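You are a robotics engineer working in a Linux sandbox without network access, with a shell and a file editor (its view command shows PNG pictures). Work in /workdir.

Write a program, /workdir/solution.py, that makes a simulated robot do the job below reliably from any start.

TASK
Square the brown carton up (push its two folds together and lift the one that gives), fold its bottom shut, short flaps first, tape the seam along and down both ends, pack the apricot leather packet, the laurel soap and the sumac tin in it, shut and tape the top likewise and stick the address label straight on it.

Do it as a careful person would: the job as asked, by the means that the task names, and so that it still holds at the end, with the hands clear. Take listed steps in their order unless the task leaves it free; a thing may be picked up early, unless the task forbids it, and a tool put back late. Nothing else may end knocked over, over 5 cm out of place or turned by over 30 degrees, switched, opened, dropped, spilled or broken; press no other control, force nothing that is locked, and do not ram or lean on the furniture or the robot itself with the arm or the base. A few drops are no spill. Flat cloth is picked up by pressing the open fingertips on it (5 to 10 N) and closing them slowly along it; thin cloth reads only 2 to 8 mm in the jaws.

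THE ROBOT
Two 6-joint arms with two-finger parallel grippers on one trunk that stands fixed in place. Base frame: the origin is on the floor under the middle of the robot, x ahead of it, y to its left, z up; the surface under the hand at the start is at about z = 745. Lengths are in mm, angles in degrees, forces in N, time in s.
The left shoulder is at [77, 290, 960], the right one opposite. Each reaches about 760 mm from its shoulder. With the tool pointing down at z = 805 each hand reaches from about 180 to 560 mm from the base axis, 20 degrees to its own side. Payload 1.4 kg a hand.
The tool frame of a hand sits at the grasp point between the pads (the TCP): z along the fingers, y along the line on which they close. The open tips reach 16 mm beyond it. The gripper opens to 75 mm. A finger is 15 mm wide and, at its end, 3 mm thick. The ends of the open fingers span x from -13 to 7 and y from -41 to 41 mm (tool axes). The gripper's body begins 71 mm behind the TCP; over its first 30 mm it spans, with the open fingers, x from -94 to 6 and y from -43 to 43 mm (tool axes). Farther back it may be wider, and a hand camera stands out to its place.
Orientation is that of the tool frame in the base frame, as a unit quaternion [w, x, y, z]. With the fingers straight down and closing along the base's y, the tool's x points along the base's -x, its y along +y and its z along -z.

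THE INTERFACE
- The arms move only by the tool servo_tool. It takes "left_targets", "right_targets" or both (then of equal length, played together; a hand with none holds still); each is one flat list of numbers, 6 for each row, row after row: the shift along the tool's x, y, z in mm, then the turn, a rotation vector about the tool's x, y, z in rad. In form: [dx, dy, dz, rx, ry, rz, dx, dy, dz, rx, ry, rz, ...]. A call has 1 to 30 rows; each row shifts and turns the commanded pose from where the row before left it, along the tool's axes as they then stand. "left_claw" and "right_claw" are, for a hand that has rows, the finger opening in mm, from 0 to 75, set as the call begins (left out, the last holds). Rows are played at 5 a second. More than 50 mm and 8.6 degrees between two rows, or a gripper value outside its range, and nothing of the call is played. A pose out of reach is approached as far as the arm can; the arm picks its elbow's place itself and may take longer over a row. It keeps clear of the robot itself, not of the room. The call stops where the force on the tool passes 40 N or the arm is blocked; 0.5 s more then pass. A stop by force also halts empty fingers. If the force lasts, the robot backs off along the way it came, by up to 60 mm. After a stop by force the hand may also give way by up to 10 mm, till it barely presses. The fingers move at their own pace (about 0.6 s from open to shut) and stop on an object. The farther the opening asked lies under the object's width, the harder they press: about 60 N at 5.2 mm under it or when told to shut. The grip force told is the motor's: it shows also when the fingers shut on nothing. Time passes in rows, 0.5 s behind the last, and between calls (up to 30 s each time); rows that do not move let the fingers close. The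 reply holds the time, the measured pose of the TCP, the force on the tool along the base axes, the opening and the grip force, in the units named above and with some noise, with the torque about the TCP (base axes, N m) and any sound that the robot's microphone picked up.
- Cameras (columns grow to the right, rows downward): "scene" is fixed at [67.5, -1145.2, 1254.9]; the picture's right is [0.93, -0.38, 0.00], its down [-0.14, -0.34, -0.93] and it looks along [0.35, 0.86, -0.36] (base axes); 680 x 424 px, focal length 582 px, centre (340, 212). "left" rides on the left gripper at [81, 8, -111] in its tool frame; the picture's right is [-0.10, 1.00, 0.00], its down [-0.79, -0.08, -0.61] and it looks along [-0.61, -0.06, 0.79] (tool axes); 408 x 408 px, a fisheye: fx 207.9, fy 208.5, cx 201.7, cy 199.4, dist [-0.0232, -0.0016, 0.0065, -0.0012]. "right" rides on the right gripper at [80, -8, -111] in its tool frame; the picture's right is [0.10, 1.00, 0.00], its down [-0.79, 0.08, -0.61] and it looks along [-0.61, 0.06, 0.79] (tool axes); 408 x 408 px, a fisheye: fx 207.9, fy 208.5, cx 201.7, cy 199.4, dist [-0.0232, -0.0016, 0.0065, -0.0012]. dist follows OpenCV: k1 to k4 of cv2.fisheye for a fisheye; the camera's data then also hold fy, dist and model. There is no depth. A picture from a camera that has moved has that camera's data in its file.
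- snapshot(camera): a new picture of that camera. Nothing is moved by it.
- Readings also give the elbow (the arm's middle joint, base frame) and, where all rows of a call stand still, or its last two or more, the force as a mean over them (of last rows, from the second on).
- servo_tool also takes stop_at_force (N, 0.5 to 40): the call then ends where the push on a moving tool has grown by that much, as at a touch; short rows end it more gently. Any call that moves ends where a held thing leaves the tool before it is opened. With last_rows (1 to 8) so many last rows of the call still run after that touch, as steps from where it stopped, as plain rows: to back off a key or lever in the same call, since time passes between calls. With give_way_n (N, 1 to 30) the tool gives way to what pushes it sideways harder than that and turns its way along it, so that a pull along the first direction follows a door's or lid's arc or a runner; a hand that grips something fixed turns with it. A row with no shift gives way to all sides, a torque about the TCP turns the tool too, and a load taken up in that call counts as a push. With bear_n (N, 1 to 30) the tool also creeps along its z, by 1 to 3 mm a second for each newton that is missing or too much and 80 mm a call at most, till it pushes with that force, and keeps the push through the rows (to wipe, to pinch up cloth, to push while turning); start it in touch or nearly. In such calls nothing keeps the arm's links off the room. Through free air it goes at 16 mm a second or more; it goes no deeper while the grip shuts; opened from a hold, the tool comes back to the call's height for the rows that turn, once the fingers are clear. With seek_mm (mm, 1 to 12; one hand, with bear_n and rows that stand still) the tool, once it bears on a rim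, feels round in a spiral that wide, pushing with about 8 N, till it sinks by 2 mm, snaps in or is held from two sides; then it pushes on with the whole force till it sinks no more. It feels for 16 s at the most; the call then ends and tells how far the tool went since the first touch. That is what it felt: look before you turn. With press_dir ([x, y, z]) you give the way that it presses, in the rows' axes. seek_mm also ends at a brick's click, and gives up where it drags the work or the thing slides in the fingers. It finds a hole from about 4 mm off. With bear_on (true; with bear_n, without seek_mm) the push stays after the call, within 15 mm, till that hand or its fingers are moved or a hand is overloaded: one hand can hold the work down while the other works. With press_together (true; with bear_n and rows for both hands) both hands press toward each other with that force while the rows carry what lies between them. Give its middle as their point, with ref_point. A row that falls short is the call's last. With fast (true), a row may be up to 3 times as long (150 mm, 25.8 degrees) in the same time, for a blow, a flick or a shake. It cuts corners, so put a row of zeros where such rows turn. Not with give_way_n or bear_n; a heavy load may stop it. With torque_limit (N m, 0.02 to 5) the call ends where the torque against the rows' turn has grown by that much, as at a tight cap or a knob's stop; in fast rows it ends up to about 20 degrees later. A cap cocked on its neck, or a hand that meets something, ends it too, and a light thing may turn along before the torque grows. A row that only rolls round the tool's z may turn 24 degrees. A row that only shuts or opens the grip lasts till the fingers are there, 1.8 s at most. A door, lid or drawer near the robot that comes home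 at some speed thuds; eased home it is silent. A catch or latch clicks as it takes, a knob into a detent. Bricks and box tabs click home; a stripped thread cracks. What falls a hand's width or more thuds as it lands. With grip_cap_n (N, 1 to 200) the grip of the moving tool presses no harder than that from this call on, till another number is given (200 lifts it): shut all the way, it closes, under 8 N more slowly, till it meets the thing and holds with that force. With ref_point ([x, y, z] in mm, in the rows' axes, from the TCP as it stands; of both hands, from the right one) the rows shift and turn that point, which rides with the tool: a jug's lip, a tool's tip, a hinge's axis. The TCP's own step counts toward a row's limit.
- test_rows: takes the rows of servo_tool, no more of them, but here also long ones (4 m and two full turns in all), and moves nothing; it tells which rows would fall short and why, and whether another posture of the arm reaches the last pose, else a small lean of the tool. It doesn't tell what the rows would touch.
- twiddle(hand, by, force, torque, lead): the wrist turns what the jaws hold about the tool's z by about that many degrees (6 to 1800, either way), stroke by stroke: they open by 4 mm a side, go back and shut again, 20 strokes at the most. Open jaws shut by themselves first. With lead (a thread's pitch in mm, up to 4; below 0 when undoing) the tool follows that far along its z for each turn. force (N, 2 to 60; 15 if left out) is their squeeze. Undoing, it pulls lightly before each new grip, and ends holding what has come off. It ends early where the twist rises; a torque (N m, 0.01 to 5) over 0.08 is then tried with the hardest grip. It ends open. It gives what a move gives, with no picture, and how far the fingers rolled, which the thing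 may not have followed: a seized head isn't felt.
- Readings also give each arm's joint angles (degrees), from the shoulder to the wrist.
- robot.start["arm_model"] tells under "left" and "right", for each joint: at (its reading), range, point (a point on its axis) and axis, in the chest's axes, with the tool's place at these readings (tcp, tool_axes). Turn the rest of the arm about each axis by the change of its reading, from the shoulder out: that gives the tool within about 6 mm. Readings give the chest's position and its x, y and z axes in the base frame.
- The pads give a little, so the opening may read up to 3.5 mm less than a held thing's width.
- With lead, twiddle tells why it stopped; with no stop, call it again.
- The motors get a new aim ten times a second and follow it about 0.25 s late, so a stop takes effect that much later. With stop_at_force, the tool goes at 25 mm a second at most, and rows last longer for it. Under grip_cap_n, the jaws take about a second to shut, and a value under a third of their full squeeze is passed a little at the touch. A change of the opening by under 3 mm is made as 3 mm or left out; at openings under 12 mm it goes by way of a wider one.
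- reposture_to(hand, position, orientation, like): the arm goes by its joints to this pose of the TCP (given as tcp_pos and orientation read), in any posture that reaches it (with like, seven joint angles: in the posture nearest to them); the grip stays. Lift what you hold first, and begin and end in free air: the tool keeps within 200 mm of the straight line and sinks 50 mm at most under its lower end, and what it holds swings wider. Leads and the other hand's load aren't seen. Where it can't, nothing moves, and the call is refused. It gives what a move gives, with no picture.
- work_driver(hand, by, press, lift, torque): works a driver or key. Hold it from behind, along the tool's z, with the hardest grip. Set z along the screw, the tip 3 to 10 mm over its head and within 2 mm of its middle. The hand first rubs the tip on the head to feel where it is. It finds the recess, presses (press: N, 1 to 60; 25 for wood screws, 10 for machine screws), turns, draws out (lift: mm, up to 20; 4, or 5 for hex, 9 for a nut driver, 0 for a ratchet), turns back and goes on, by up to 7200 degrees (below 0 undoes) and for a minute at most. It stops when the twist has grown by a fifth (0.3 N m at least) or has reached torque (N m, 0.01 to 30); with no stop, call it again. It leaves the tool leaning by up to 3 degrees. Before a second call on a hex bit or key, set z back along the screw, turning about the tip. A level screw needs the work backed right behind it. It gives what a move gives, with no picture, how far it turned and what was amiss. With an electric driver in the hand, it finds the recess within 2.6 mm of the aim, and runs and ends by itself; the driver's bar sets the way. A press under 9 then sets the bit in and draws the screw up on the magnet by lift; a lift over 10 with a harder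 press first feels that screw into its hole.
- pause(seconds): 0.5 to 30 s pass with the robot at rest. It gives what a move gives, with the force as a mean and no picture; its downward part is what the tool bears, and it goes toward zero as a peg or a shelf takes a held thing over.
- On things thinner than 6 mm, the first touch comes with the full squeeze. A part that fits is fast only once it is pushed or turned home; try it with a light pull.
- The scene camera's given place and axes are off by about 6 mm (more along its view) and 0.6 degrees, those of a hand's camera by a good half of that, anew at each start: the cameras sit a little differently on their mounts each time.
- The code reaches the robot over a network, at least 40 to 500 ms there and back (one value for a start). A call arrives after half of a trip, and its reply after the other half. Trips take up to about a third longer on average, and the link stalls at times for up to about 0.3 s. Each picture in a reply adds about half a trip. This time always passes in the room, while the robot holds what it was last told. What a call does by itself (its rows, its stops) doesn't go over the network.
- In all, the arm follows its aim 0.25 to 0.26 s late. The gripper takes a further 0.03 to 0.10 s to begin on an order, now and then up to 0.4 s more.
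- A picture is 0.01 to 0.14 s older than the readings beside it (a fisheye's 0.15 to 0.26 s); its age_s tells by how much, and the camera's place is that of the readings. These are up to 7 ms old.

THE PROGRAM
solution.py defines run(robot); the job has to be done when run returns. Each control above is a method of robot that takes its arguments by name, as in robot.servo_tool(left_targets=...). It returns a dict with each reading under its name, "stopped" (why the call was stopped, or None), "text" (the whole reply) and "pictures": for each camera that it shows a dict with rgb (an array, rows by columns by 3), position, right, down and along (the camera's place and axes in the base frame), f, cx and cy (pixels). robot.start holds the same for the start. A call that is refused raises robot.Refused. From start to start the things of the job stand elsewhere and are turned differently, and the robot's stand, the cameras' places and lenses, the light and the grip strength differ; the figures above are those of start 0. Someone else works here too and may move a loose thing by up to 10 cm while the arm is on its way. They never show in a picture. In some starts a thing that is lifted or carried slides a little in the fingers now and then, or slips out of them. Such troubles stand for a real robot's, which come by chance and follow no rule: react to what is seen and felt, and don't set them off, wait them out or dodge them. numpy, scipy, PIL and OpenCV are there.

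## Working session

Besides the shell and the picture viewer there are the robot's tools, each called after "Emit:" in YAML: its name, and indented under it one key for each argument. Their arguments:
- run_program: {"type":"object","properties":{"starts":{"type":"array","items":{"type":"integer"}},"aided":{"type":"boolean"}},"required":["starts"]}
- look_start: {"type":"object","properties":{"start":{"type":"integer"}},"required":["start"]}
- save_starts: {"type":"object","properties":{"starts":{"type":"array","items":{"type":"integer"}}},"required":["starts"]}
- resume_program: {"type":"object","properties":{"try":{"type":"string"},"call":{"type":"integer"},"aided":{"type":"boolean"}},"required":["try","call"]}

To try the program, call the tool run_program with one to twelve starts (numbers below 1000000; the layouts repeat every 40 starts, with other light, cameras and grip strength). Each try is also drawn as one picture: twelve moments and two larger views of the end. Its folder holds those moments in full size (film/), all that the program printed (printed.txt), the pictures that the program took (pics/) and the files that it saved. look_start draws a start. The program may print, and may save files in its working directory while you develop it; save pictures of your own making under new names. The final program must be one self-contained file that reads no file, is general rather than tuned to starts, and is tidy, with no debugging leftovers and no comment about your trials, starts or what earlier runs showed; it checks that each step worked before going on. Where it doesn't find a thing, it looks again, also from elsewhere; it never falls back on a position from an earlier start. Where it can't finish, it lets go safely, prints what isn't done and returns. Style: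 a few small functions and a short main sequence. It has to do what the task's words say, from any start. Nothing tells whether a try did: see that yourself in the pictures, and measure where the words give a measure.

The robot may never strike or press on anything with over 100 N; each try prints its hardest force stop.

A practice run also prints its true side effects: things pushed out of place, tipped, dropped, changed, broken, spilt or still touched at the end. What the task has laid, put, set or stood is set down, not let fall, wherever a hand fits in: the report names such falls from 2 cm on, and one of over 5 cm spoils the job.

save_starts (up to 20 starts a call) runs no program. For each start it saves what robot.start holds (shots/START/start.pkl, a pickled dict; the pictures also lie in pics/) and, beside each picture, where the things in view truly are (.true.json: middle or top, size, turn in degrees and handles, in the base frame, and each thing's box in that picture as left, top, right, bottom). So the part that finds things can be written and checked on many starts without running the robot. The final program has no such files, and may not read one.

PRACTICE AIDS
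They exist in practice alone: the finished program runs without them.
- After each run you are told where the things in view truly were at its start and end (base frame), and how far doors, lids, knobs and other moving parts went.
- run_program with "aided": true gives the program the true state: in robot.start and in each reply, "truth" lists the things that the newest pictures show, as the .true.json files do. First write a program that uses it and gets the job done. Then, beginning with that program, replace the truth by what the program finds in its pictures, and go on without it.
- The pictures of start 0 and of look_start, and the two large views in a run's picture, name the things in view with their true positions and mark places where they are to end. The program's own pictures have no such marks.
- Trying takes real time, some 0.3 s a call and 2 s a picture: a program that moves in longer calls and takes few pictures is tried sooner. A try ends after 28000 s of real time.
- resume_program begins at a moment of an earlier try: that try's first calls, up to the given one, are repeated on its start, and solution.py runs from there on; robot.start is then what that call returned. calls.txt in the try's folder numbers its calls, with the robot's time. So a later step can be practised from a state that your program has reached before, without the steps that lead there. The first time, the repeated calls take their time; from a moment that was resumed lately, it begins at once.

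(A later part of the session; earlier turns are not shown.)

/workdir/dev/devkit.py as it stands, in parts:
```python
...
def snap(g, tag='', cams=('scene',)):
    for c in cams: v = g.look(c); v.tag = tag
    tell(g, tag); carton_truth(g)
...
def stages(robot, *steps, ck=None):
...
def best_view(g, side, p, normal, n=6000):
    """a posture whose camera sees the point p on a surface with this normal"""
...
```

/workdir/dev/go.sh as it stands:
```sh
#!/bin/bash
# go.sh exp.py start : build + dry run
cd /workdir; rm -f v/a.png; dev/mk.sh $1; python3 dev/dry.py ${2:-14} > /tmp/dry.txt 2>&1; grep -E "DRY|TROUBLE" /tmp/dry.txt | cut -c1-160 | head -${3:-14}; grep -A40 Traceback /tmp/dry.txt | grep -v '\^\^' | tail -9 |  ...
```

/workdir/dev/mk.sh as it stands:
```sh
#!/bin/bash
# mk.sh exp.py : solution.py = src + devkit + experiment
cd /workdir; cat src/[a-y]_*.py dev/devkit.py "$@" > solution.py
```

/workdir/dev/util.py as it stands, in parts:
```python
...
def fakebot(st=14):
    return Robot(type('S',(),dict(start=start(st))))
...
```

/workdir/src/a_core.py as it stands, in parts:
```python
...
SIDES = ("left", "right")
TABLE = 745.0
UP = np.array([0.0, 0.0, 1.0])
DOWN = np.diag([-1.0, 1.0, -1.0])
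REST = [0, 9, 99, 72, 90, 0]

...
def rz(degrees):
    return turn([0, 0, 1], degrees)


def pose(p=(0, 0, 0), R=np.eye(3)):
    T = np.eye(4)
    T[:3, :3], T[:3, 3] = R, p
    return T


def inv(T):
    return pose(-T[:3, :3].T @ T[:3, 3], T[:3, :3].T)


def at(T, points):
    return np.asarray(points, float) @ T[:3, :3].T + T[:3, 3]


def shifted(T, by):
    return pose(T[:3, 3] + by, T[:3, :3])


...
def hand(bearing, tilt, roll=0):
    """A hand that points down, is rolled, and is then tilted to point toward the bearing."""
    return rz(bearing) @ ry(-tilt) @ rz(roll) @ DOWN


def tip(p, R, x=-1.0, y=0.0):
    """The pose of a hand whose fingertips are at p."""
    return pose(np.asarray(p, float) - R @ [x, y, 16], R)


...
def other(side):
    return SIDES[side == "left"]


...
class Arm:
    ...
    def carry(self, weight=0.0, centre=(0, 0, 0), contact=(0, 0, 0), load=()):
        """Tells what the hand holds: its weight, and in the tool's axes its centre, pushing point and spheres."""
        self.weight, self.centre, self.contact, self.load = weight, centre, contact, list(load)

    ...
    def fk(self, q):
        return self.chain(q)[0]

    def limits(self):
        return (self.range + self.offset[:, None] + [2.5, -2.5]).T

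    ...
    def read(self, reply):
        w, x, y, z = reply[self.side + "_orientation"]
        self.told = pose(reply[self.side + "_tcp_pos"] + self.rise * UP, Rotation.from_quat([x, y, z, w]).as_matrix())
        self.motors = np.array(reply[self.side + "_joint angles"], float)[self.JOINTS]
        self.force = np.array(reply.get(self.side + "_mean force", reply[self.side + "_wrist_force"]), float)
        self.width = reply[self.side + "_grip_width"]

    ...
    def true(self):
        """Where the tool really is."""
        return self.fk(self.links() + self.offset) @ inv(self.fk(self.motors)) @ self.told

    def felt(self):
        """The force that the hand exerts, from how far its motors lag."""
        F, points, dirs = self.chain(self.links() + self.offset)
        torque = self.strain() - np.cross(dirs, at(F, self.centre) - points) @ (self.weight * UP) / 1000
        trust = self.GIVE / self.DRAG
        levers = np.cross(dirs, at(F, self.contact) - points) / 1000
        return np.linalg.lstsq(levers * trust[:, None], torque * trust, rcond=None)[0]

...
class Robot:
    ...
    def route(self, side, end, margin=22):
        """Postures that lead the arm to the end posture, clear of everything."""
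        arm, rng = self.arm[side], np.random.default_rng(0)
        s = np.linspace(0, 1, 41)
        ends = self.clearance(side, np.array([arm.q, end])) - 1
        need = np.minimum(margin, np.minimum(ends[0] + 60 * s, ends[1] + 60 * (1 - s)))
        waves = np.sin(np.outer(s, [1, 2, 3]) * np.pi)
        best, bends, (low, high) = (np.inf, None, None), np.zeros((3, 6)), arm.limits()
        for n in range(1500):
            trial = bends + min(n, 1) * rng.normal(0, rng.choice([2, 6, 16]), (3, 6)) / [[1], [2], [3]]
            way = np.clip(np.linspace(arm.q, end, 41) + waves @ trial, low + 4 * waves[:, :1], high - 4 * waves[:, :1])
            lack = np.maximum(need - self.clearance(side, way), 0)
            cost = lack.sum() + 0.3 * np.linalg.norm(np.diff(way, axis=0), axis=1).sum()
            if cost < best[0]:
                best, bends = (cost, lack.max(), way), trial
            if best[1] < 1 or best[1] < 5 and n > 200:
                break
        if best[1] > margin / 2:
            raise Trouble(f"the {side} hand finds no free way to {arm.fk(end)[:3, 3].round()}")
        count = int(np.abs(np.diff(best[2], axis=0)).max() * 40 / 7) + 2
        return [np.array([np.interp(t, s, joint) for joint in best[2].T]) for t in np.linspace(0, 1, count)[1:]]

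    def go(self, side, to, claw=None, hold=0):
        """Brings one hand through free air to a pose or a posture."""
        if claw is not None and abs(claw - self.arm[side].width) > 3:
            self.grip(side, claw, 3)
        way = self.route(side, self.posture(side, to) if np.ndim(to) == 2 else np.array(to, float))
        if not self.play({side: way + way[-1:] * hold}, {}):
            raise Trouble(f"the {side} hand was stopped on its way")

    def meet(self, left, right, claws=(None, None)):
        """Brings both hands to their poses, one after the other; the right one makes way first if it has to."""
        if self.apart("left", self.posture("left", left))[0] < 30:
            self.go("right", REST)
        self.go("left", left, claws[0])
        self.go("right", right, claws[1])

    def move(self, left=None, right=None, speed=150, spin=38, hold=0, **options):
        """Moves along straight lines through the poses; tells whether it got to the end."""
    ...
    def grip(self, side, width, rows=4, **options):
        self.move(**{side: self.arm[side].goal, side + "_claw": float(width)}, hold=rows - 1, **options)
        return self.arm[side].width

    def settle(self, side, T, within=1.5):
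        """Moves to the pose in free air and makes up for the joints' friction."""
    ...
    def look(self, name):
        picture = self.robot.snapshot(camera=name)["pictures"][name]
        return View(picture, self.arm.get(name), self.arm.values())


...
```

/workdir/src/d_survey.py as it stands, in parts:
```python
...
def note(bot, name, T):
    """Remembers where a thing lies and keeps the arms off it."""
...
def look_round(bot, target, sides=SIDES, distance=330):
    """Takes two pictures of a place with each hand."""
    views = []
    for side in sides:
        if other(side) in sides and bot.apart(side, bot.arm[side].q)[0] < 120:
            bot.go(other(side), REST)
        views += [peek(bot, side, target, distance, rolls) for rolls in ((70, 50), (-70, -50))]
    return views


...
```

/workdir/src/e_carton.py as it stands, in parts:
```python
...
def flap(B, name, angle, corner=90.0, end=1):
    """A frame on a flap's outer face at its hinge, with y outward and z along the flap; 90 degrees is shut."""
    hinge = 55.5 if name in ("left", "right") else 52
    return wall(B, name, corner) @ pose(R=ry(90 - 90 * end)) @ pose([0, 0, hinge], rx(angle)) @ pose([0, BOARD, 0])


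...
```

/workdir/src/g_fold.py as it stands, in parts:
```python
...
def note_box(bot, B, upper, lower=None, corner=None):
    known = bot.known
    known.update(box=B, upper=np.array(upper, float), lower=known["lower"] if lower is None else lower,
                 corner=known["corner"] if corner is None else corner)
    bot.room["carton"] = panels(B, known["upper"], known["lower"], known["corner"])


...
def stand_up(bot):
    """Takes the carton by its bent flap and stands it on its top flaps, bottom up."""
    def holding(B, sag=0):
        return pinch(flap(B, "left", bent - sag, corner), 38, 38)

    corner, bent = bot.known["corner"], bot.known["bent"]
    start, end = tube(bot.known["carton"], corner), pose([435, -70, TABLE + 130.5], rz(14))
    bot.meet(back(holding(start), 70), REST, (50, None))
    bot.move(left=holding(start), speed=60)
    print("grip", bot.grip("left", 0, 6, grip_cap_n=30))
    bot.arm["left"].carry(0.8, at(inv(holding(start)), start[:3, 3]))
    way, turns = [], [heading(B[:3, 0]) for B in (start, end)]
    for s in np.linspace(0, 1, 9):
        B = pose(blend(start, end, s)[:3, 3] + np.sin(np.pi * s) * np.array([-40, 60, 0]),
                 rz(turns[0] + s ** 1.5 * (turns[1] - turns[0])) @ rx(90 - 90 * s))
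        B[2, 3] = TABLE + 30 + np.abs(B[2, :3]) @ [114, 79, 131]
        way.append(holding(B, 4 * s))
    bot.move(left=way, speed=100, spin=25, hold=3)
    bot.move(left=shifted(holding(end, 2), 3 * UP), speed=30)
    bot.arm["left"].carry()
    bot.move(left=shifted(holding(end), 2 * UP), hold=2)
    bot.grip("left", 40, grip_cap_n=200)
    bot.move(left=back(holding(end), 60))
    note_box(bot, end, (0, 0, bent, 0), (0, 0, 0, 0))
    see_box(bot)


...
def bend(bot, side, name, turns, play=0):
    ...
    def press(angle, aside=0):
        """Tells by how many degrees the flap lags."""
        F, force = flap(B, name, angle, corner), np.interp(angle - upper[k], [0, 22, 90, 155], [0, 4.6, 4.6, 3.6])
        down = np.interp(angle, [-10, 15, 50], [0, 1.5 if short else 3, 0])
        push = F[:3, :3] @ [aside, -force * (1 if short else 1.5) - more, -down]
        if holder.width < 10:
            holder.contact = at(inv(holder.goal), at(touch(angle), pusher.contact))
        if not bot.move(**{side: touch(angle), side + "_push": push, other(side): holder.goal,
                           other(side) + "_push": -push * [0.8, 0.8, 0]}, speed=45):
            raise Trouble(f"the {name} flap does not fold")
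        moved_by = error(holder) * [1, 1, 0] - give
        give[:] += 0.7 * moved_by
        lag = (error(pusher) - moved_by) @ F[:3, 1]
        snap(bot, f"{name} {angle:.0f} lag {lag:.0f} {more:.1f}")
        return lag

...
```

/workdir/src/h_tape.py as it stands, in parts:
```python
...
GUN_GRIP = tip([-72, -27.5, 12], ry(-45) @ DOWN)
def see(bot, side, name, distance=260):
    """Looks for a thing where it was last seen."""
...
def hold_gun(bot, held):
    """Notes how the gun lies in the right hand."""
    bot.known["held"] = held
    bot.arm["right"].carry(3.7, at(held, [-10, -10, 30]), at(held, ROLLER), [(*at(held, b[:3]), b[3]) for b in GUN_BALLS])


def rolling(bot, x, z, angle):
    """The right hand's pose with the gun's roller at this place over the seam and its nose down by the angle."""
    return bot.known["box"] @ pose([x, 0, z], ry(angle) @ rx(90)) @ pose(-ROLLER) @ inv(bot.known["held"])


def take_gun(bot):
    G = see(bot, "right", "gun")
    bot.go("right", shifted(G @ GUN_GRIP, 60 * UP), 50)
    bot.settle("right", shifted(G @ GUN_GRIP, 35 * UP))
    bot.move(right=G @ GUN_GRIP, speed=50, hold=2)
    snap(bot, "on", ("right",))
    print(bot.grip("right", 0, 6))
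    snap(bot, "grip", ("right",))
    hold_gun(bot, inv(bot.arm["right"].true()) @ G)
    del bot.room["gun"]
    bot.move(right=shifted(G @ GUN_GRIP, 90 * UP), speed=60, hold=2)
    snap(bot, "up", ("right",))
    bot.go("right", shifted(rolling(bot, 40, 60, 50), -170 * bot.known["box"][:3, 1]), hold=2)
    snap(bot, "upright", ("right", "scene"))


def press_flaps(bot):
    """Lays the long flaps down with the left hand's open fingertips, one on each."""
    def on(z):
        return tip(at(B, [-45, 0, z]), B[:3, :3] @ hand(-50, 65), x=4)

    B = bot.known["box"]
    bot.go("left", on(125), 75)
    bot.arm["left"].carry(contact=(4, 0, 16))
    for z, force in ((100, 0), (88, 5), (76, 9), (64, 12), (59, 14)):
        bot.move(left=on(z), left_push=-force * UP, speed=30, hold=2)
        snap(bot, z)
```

```bash
cd /workdir
python3 - <<'EOF'
s=open('/workdir/src/h_tape.py').read()
i=s.index("def take_gun")
s=s[:i].replace("carry(3.7,","carry(4.0,")+'''def take_gun(bot):
    G = see(bot, "right", "gun")
    bot.go("right", shifted(G @ GUN_GRIP, 60 * UP), 50)
    bot.settle("right", shifted(G @ GUN_GRIP, 35 * UP))
    bot.move(right=G @ GUN_GRIP, speed=50, hold=2)
    print(bot.grip("right", 0, 6))
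    hold_gun(bot, inv(bot.arm["right"].true()) @ G)
    del bot.room["gun"]
    bot.move(right=shifted(G @ GUN_GRIP, 90 * UP), speed=60)
    bot.go("right", shifted(rolling(bot, 60, 50, 50), -170 * bot.known["box"][:3, 1]))


def put_gun(bot):
    """Lays the gun back where it lay."""
    G, arm = bot.known["gun"], bot.arm["right"]
    down = G @ inv(bot.known["held"])
    bot.go("right", shifted(down, 70 * UP))
    bot.move(right=shifted(down, 15 * UP), speed=50, hold=2)
    snap(bot, "over")
    bot.move(right=shifted(down, 2 * UP), speed=20, hold=1)
    arm.carry()
    bot.move(right=down, hold=3)
    snap(bot, "down")
    bot.grip("right", 50)
    bot.move(right=shifted(down, 70 * UP), speed=80)
    note(bot, "gun", G)


def hold_down(bot, x, bearing, tilt, steps):
    """Presses on the top with the left hand's open fingertips, one on each long flap."""
    def on(z):
        return tip(at(B, [x, 0, z]), B[:3, :3] @ hand(bearing, tilt), x=4)

    B = bot.known["box"]
    bot.go("left", on(steps[0][0] + 25), 75)
    bot.arm["left"].carry(contact=(4, 0, 16))
    for z, force in steps:
        bot.move(left=on(z), left_push=-force * UP, speed=30, hold=1)
    note_box(bot, B, [90] * 4)


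def lift_off(bot):
    left = bot.arm["left"]
    bot.move(left=left.goal, left_push=0 * UP, hold=1)
    bot.move(left=[shifted(left.goal, bot.known["box"][:3, :3] @ by) for by in ([0, 0, 25], [0, 130, 35])], speed=80)
    left.carry()


def tape(bot):
    """Rolls one strip up the far wall, along the seam and down the near wall, and cuts it."""
    def roll(x, z, angle, along, up, exact=False):
        off = np.zeros(3)
        for _ in range(1 + exact):
            bot.move(right=shifted(rolling(bot, x, z, angle), B[:3, :3] @ (trim - off)), speed=30, spin=15, hold=2,
                     right_push=B[:3, :3] @ [along, 0, up])
            off = at(inv(B) @ right.true(), right.contact) - [x, 0, z]
            trim[1] -= 0.7 * off[1]
            print(bot.robot.n, (x, z, angle), off + [x, 0, z], right.felt() @ B[:3, :3])
            off *= [along == 0, 0, up == 0]

    B, right, trim = bot.known["box"], bot.arm["right"], np.zeros(3)
    hold_down(bot, -10, -52, 68, ((100, 0), (86, 5), (74, 9), (63, 13), (60, 20)))
    bot.go("right", rolling(bot, 155, 10, 62))
    roll(134, 6, 70, 0, 0, True)
    roll(126, 6, 75, -2, 0, True)
    roll(125, 6, 75, -7.5, 0)
    roll(125, 28, 71, -7.5, 0)
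    roll(125, 47, 66, -7.5, 0)
    snap(bot, "far")
    roll(126, 55, 60, -1, 0)
    roll(120, 72, 55, 0, 0)
    roll(104, 71, 52, 0, -2, True)
    roll(103, 71, 52, 0, -9)
    roll(85, 71, 50, -0.5, -10)
    lift_off(bot)
    for x in (30, -40, -103):
        roll(x, 71, 42, -0.5, -8)
    hold_down(bot, 10, -70, 62, ((63, 0), (60, 20)))
    roll(-110, 71, 41, 0, -2)
    roll(-127, 66, 40, 0, 0)
    roll(-127, 48, 39, 1.5, 0, True)
    roll(-125, 48, 39, 7.5, 0)
    roll(-125, 26, 39, 7.5, 0)
    roll(-125, 5, 41, 7.5, 0)
    snap(bot, "near")
    roll(-129, 3, 44, 0, 0)
    roll(-131, -8, 48, 0, 0)
    roll(-135, -10, 55, 0, 0)
    roll(-140, -12, 62, 0, 0)
    roll(-165, -12, 62, 0, 0)
    snap(bot, "cut")
    lift_off(bot)
'''
open('/workdir/src/h_tape.py','w').write(s)
s=open('/workdir/src/g_fold.py').read()
s=s.replace('pose([435, -70, TABLE + 130.5], rz(14))','pose([385, -78, TABLE + 130.5], rz(14))').replace('''        snap(bot, f"{name} {angle:.0f} lag {lag:.0f} {more:.1f}")\n''','''        print(f"{angle:.0f}:{lag:.0f}", end=" ")\n''')
open('/workdir/src/g_fold.py','w').write(s)
EOF
cat > dev/e32.py <<'EOF'
def inspect(g):
    B = g.known['box']; g.go('right', REST)
    for p, n in (((-113, 0, 30), (-1, 0, 0)), ((0, 0, 59), (0, 0, 1)), ((113, 0, 30), (1, 0, 0))):
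        g.go('left', best_view(g, 'left', at(B, p), B[:3, :3] @ n), hold=3); g.look('left')
def run(robot): stages(robot, stand_up, fold_short, fold_long, take_gun, tape, put_gun, inspect, ck='045_start14/ck_push_folds')
EOF
dev/go.sh dev/e32.py 14 30
```

```text
DRY: call 124 short right [ 498.6 -190.7 1343. ] [ 17.8  29.    4.5  69.5  96.4 -15.1] 12
DRY: call 124 table right cam [ 390. -219.  713.]
DRY: call 124 table right stalk [ 422. -188.  700.]
DRY: call 124 table right cyl [ 485. -145.  676.]
DRY: call 124 table right j5 [ 499. -137.  709.]
DRY: call 124 table right body [ 456. -188.  635.]
DRY: call 124 table right j5m [ 524. -128.  696.]
DRY: call 125 short right [ 530.8  -41.2 1017.4] [ 30.4 115.5   4.5  85.5  97.6  11.4] 550
DRY: call 125 table right cam [ 342. -124.  711.]
DRY: call 125 table right stalk [ 381. -102.  697.]
DRY: call 125 table right cyl [453. -75. 676.]
DRY: call 125 table right j5 [464. -63. 709.]
DRY: call 125 table right body [ 421. -121.  639.]
DRY: call 125 table right j5m [487. -50. 696.]
DRY: call 126 short right [ 534.   -36.  1007.8] [ 30.2 115.5   4.5  85.5  96.7  10.8] 542
DRY: call 126 table right cam [ 342. -125.  711.]
DRY: call 126 table right stalk [ 381. -102.  697.]
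DRY: call 126 table right cyl [453. -76. 676.]
DRY: call 126 table right j5 [465. -64. 709.]
DRY: call 126 table right body [ 421. -121.  639.]
DRY: call 126 table right j5m [488. -51. 696.]
10:11 DRY: call 127 short right [ 494.4  -44.7 1020.3] [ 31.4 115.5   4.5  85.5  95.9  11.3] 533
DRY: call 127 table right cam [ 338. -118.  711.]
DRY: call 127 table right stalk [376. -95. 697.]
DRY: call 127 table right cyl [449. -67. 676.]
DRY: call 127 table right j5 [460. -56. 709.]
DRY: call 127 table right body [ 416. -112.  638.]
DRY: call 127 table right j5m [483. -42. 696.]
25:7 DRY: call 128 short right [ 474.3  -50.2 1008.4] [ 31.5 115.5   4.5  85.5  94.   10.2] 507
DRY: call 128 table right cam [ 338. -118.  712.]
built
```

```bash
cd /workdir; grep -n "REST" src/*.py dev/devkit.py; python3 - <<'EOF'
import re
for f in ('a_core','d_survey','g_fold'):
    p=f'/workdir/src/{f}.py'; s=open(p).read()
    s=s.replace('REST = [0, 9, 99, 72, 90, 0]','REST = {"left": [10, 5, 95, 62, 90, 0], "right": [-15, 5, 95, 62, 90, 0]}')
    s=s.replace('self.go("right", REST)','self.go("right", REST["right"])').replace('bot.go(other(side), REST)','bot.go(other(side), REST[other(side)])').replace(', REST, (',', REST["right"], (')
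    s=s.replace('''        best, bends, (low, high) = (np.inf, None, None), np.zeros((3, 6)), arm.limits()
''','''        best, bends, (low, high) = (np.inf, None, None), np.zeros((3, 6)), arm.limits()
        low[2] = min(30, arm.q[2], end[2])
''')
    open(p,'w').write(s)
EOF
sed -i "s/g.go('right', REST)/g.go('right', REST['right'])/" dev/e32.py
cd dev; python3 -c "
from util import *
g=fakebot(14)
for s in SIDES: print(g.arm[s].fk(np.array(REST[s],float))[:3].round(2))"; cd ..; dev/go.sh dev/e32.py 14 12
```

```text
src/a_core.py:14:REST = [0, 9, 99, 72, 90, 0]
src/a_core.py:358:            self.go("right", REST)
src/c_vision.py:17:        seen = cv2.remap(view.clear(), uv, None, cv2.INTER_NEAREST) > 0
src/d_survey.py:36:            bot.go(other(side), REST)
src/g_fold.py:37:    bot.meet(back(holding(start), 70), REST, (50, None))
src/g_fold.py:61:    bot.meet(back(grip, 60), REST, (34, None))
[[ -0.9   0.2   0.3 382.1]
 [  0.2   1.   -0.1 243. ]
 [ -0.3  -0.   -0.9 997.4]]
[[  -0.9    0.3    0.3  375.8]
 [   0.2    1.    -0.1 -384.9]
 [  -0.3   -0.    -0.9  997.4]]
DRY: call 205 room right gun -2 [ 361. -519.  786.]
DRY: call 206 room right gun -18 [ 361. -519.  778.]
built
```

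```bash
cd /workdir; sed -i 's/^REST = .*/REST = [-12, 5, 95, 62, 90, 0]/; s/REST\["right"\]/REST/; s/REST\[other(side)\]/REST/' src/*.py; sed -i "s/REST\['right'\]/REST/" dev/e32.py; dev/go.sh dev/e32.py 14 12
```

```text
DRY: call 206 room right gun -2 [ 361. -519.  786.]
DRY: call 207 room right gun -18 [ 361. -519.  778.]
built
```

```bash
grep checkpoint /tmp/dry.txt
```

```text
checkpoint stand_up at call 121
checkpoint fold_short at call 171
checkpoint fold_long at call 215
checkpoint take_gun at call 227
checkpoint tape at call 274
checkpoint put_gun at call 284
checkpoint inspect at call 291
```

Emit:
resume_program:
  try: "045_start14"
  call: 101
  aided: true

```text
start 14: the program ran to its end; ended at 664 s after 162 calls; force stops 0; side effects: parcel left is still touched; parcel gun is still touched; picture: runs/066_start14/film.png
truly, at the start (base frame, mm): apricot leather packet middle [402.0, 390.0, 760.0], turned -170.0 degrees; brown carton inside top [446.0, -24.0, 823.0], turned -90.0 degrees; laurel soap middle [360.0, -362.0, 766.0], turned -90.0 degrees; sumac tin middle [460.0, -366.0, 763.0], turned -94.0 degrees; address label middle [427.0, 255.0, 825.0], turned -170.0 degrees; brown carton back bottom flap middle [402.0, -174.0, 756.0], turned to 0.0 degrees (shut 90.0, open 0.0); brown carton right bottom flap middle [406.0, -209.0, 749.0], turned to -0.0 degrees (shut 90.0, open 0.0); brown carton left bottom flap middle [406.0, 11.0, 753.0], turned to 0.0 degrees (shut 90.0, open 0.0); label feeder middle [433.0, 222.0, 787.0], turned -170.0 degrees; brown carton front bottom flap middle [402.0, -24.0, 747.0], turned to 0.0 degrees (shut 90.0, open 0.0); brown carton back wall middle [496.0, -173.0,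 756.0], turned to 178.0 degrees (shut 90.0, open 0.0); brown carton right wall middle [496.0, -209.0, 749.0], turned to 2.0 degrees (shut 90.0, open 0.0); brown carton left wall middle [495.0, 12.0, 753.0], turned to 2.0 degrees (shut 90.0, open 0.0); label tray middle [420.0, 297.0, 751.0], turned -170.0 degrees; brown carton back top flap middle [590.0, -173.0, 756.0], turned to 0.0 degrees (shut 90.0, open 0.0); brown carton right top flap middle [586.0, -208.0, 749.0], turned to -0.0 degrees (shut 90.0, open 0.0)
truly, at the end (base frame, mm): brown carton middle [260.0, -201.0, 910.0], turned -2.0 degrees; apricot leather packet middle [402.0, 391.0, 760.0], turned -169.0 degrees; brown carton inside top [238.0, -127.0, 960.0], turned -2.0 degrees; laurel soap middle [360.0, -362.0, 766.0], turned -90.0 degrees; sumac tin middle [460.0, -366.0, 763.0], turned -94.0 degrees; address label middle [427.0, 255.0, 825.0], turned -169.0 degrees; red tape gun middle [217.0, -95.0, 1115.0], turned 15.0 degrees; brown carton back top flap middle [297.0, -41.0, 834.0], turned to -1.2 degrees (shut 90.0, open 0.0); brown carton back bottom flap middle [219.0, -82.0, 987.0], turned to 52.1 degrees (shut 90.0, open 0.0); brown carton back wall middle [255.0, -47.0, 918.0], turned to 87.6 degrees (shut 90.0, open 0.0); brown carton front bottom flap middle [225.0, -175.0, 982.0], turned to 52.9 degrees (shut 90.0, open 0.0); brown carton left bottom flap middle [168.0, -123.0, 928.0], turned to 89.8 degrees (shut 90.0, open 0.0); brown carton right bottom flap middle [301.0, -131.0, 991.0], turned to 93.1 degrees (shut 90.0, open 0.0); brown carton right top flap middle [398.0, -122.0, 883.0], turned to 0.0 degrees (shut 90.0, open 0.0); label feeder middle [433.0, 223.0, 787.0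], turned -169.0 degrees; brown carton left wall middle [157.0, -120.0, 864.0], turned to 92.4 degrees (shut 90.0, open 0.0)
truly, parts that move: brown carton back bottom flap turns from 90 (shut) to 0 (open) degrees: 0 at the start, -61.4 to 90.4 on the way, 52.1 at the end; brown carton right bottom flap turns from 90 (shut) to 0 (open) degrees: -0 at the start, -0.1 to 156.5 on the way, 93.1 at the end; brown carton left bottom flap turns from 90 (shut) to 0 (open) degrees: 0 at the start, 0 to 148.2 on the way, 89.8 at the end; brown carton front bottom flap turns from 90 (shut) to 0 (open) degrees: 0 at the start, 0 to 90.3 on the way, 52.9 at the end; brown carton back wall turns from 90 (shut) to 0 (open) degrees: 178 at the start, 45 to 178 on the way, 87.6 at the end; brown carton right wall turns from 90 (shut) to 0 (open) degrees: 2 at the start, 2 to 135 on the way, 92.4 at the end; brown carton left wall turns from 90 (shut) to 0 (open) degrees: 2 at the start, 2 to 135 on the way, 92.4 at the end; brown carton back top flap turns from 90 (shut) to 0 (open) degrees: 0 at the start, -1.9 to 1.9 on the way, -1.2 at the end
R88 Rb93
-18:-13 -2:-20 13:-8 28:-1 44:5 59:4 75:6 90:-0 90:-0 205 free l [ 372.  -45. 1021.] e[ 0.  1. -1.] a0 P[-0.3  0.2  0.6] w28 r [ 405. -159.  934.] e[-1.  1.  2.] a0 P[ 0.   0.2 -0.8] w70
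     Bb53 C[ 407 -146  876]y15t90 Ft2
      fit [209, 211, 213, 215] [-1.8  1.8  0.  -1.3 -0.4  0.6 -2.3  0.6 -0. ] 0.39
0.3894425343306737 [95.4 92.5 54.6 54. ] 87.13287171462962
checkpoint fold_long at call 215
215  l [ 319.    7. 1109.] e[-1.  3.  2.] a1 P[ 0.7 -0.7 -1. ] w28 r [ 297. -135. 1105.] e[ 1. -2. -2.] a1 P[ 0.8  1.5 -2.4] w70
     Bt-0
      fit [217, 219] [-3.8 -1.8  0.7  3. ] 0.59
gun [ 432.2 -494.7  748. ] -4.2606099855978625 1.3241851 0.5904013624515285
22.0
checkpoint take_gun at call 228
228  l [ 319.    7. 1109.] e[-2.  3.  1.] a0 P[ 0.6 -0.7 -1.2] w28 r [ 481. -227.  924.] e[-2. -0. -3.] a1 P[ 1.3  0.9 -1.6] w22
     e gun[ 449 -223 1060]y24t95 eeder[433 223 787]y-169t0
238 (134, 6, 70) [129.6  -0.5   3.5] [ 0.4  0.2 -0. ]
239 (134, 6, 70) [136.3  -0.4   7.2] [ 0.4  0.3 -0.3]
240 (126, 6, 75) [123.    1.1   3.5] [-1.1  0.6 -1. ]
241 (126, 6, 75) [123.1   0.4   4. ] [-1.5  0.1 -0. ]
242 (125, 6, 75) [102.2   3.8   2.5] [-5.8  0.1 -0.2]
  call 243 heard: rip
243 (125, 28, 71) [101.8  -2.5  17.8] [-5.2  0.9 -0.8]
  call 244 heard: rip
244 (125, 47, 66) [102.1  -2.4  35.2] [-4.9  1.2 -1.1]
245 far l [373. -78. 934.] e[-0.  1. -3.] a1 P[ -0.6   0.6 -19.3] w75 r [483. -54. 912.] e[-22.  -7. -12.] a5 P[-5.1 -0.  -1.1] w22
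     Bb90 C[ 398 -147  876]y17t90 Fb90 Lb91 e gun[ 495  -37 1056]y29t95
246 (126, 55, 60) [112.4   0.9  46.7] [ 0.3  0.4 -0.3]
247 (120, 72, 55) [118.2  -2.3  68.9] [ 0.8  0.6 -0.7]
248 (104, 71, 52) [101.3  -5.   62.7] [-0.1  0.4 -1.5]
249 (104, 71, 52) [103.8  -2.5  56.2] [-0.7 -0.  -0.4]
250 (103, 71, 52) [103.8 -14.9  46.1] [-2.4  0.1 -5.1]
251 (85, 71, 50) [100.9 -15.4  46.6] [-5.4 -0.  -4.4]
  call 252 heard: snap
254 (30, 71, 42) [ 24.4 -12.2  31.3] [-0.1  3.3 -6.9]
255 (-40, 71, 42) [ -9.1 -14.3  65.4] [-4.9  2.9 -5.6]
256 (-103, 71, 42) [-42.9  -0.8 110.1] [-8.5  2.5 -7.1]
260 (-110, 71, 41) [-54.1   6.5 118.7] [-7.6  2.3 -2.1]
261 (-127, 66, 40) [-71.2  21.8 140.3] [-5.6  1.3 -2.7]
262 (-127, 48, 39) [-72.1  18.  139.7] [-2.8  0.6 -3.9]
TROUBLE the right hand cannot reach [ 133. -111.  978.]
263 trouble l [300.  29. 792.] e[ -93.  104. -145.] a36 P[-0.8  0.6  0.4] w75 r [ 309.  -77. 1017.] e[55.  5. 92.] a17 P[-2.9 -0.1 -3.9] w24
     B88 Bb52 Bt-1 C[ 260 -201  910]y-2t86 Fb53 Ft1 L92 Lb90 R92 e gun[ 217  -95 1115]y15t94
```

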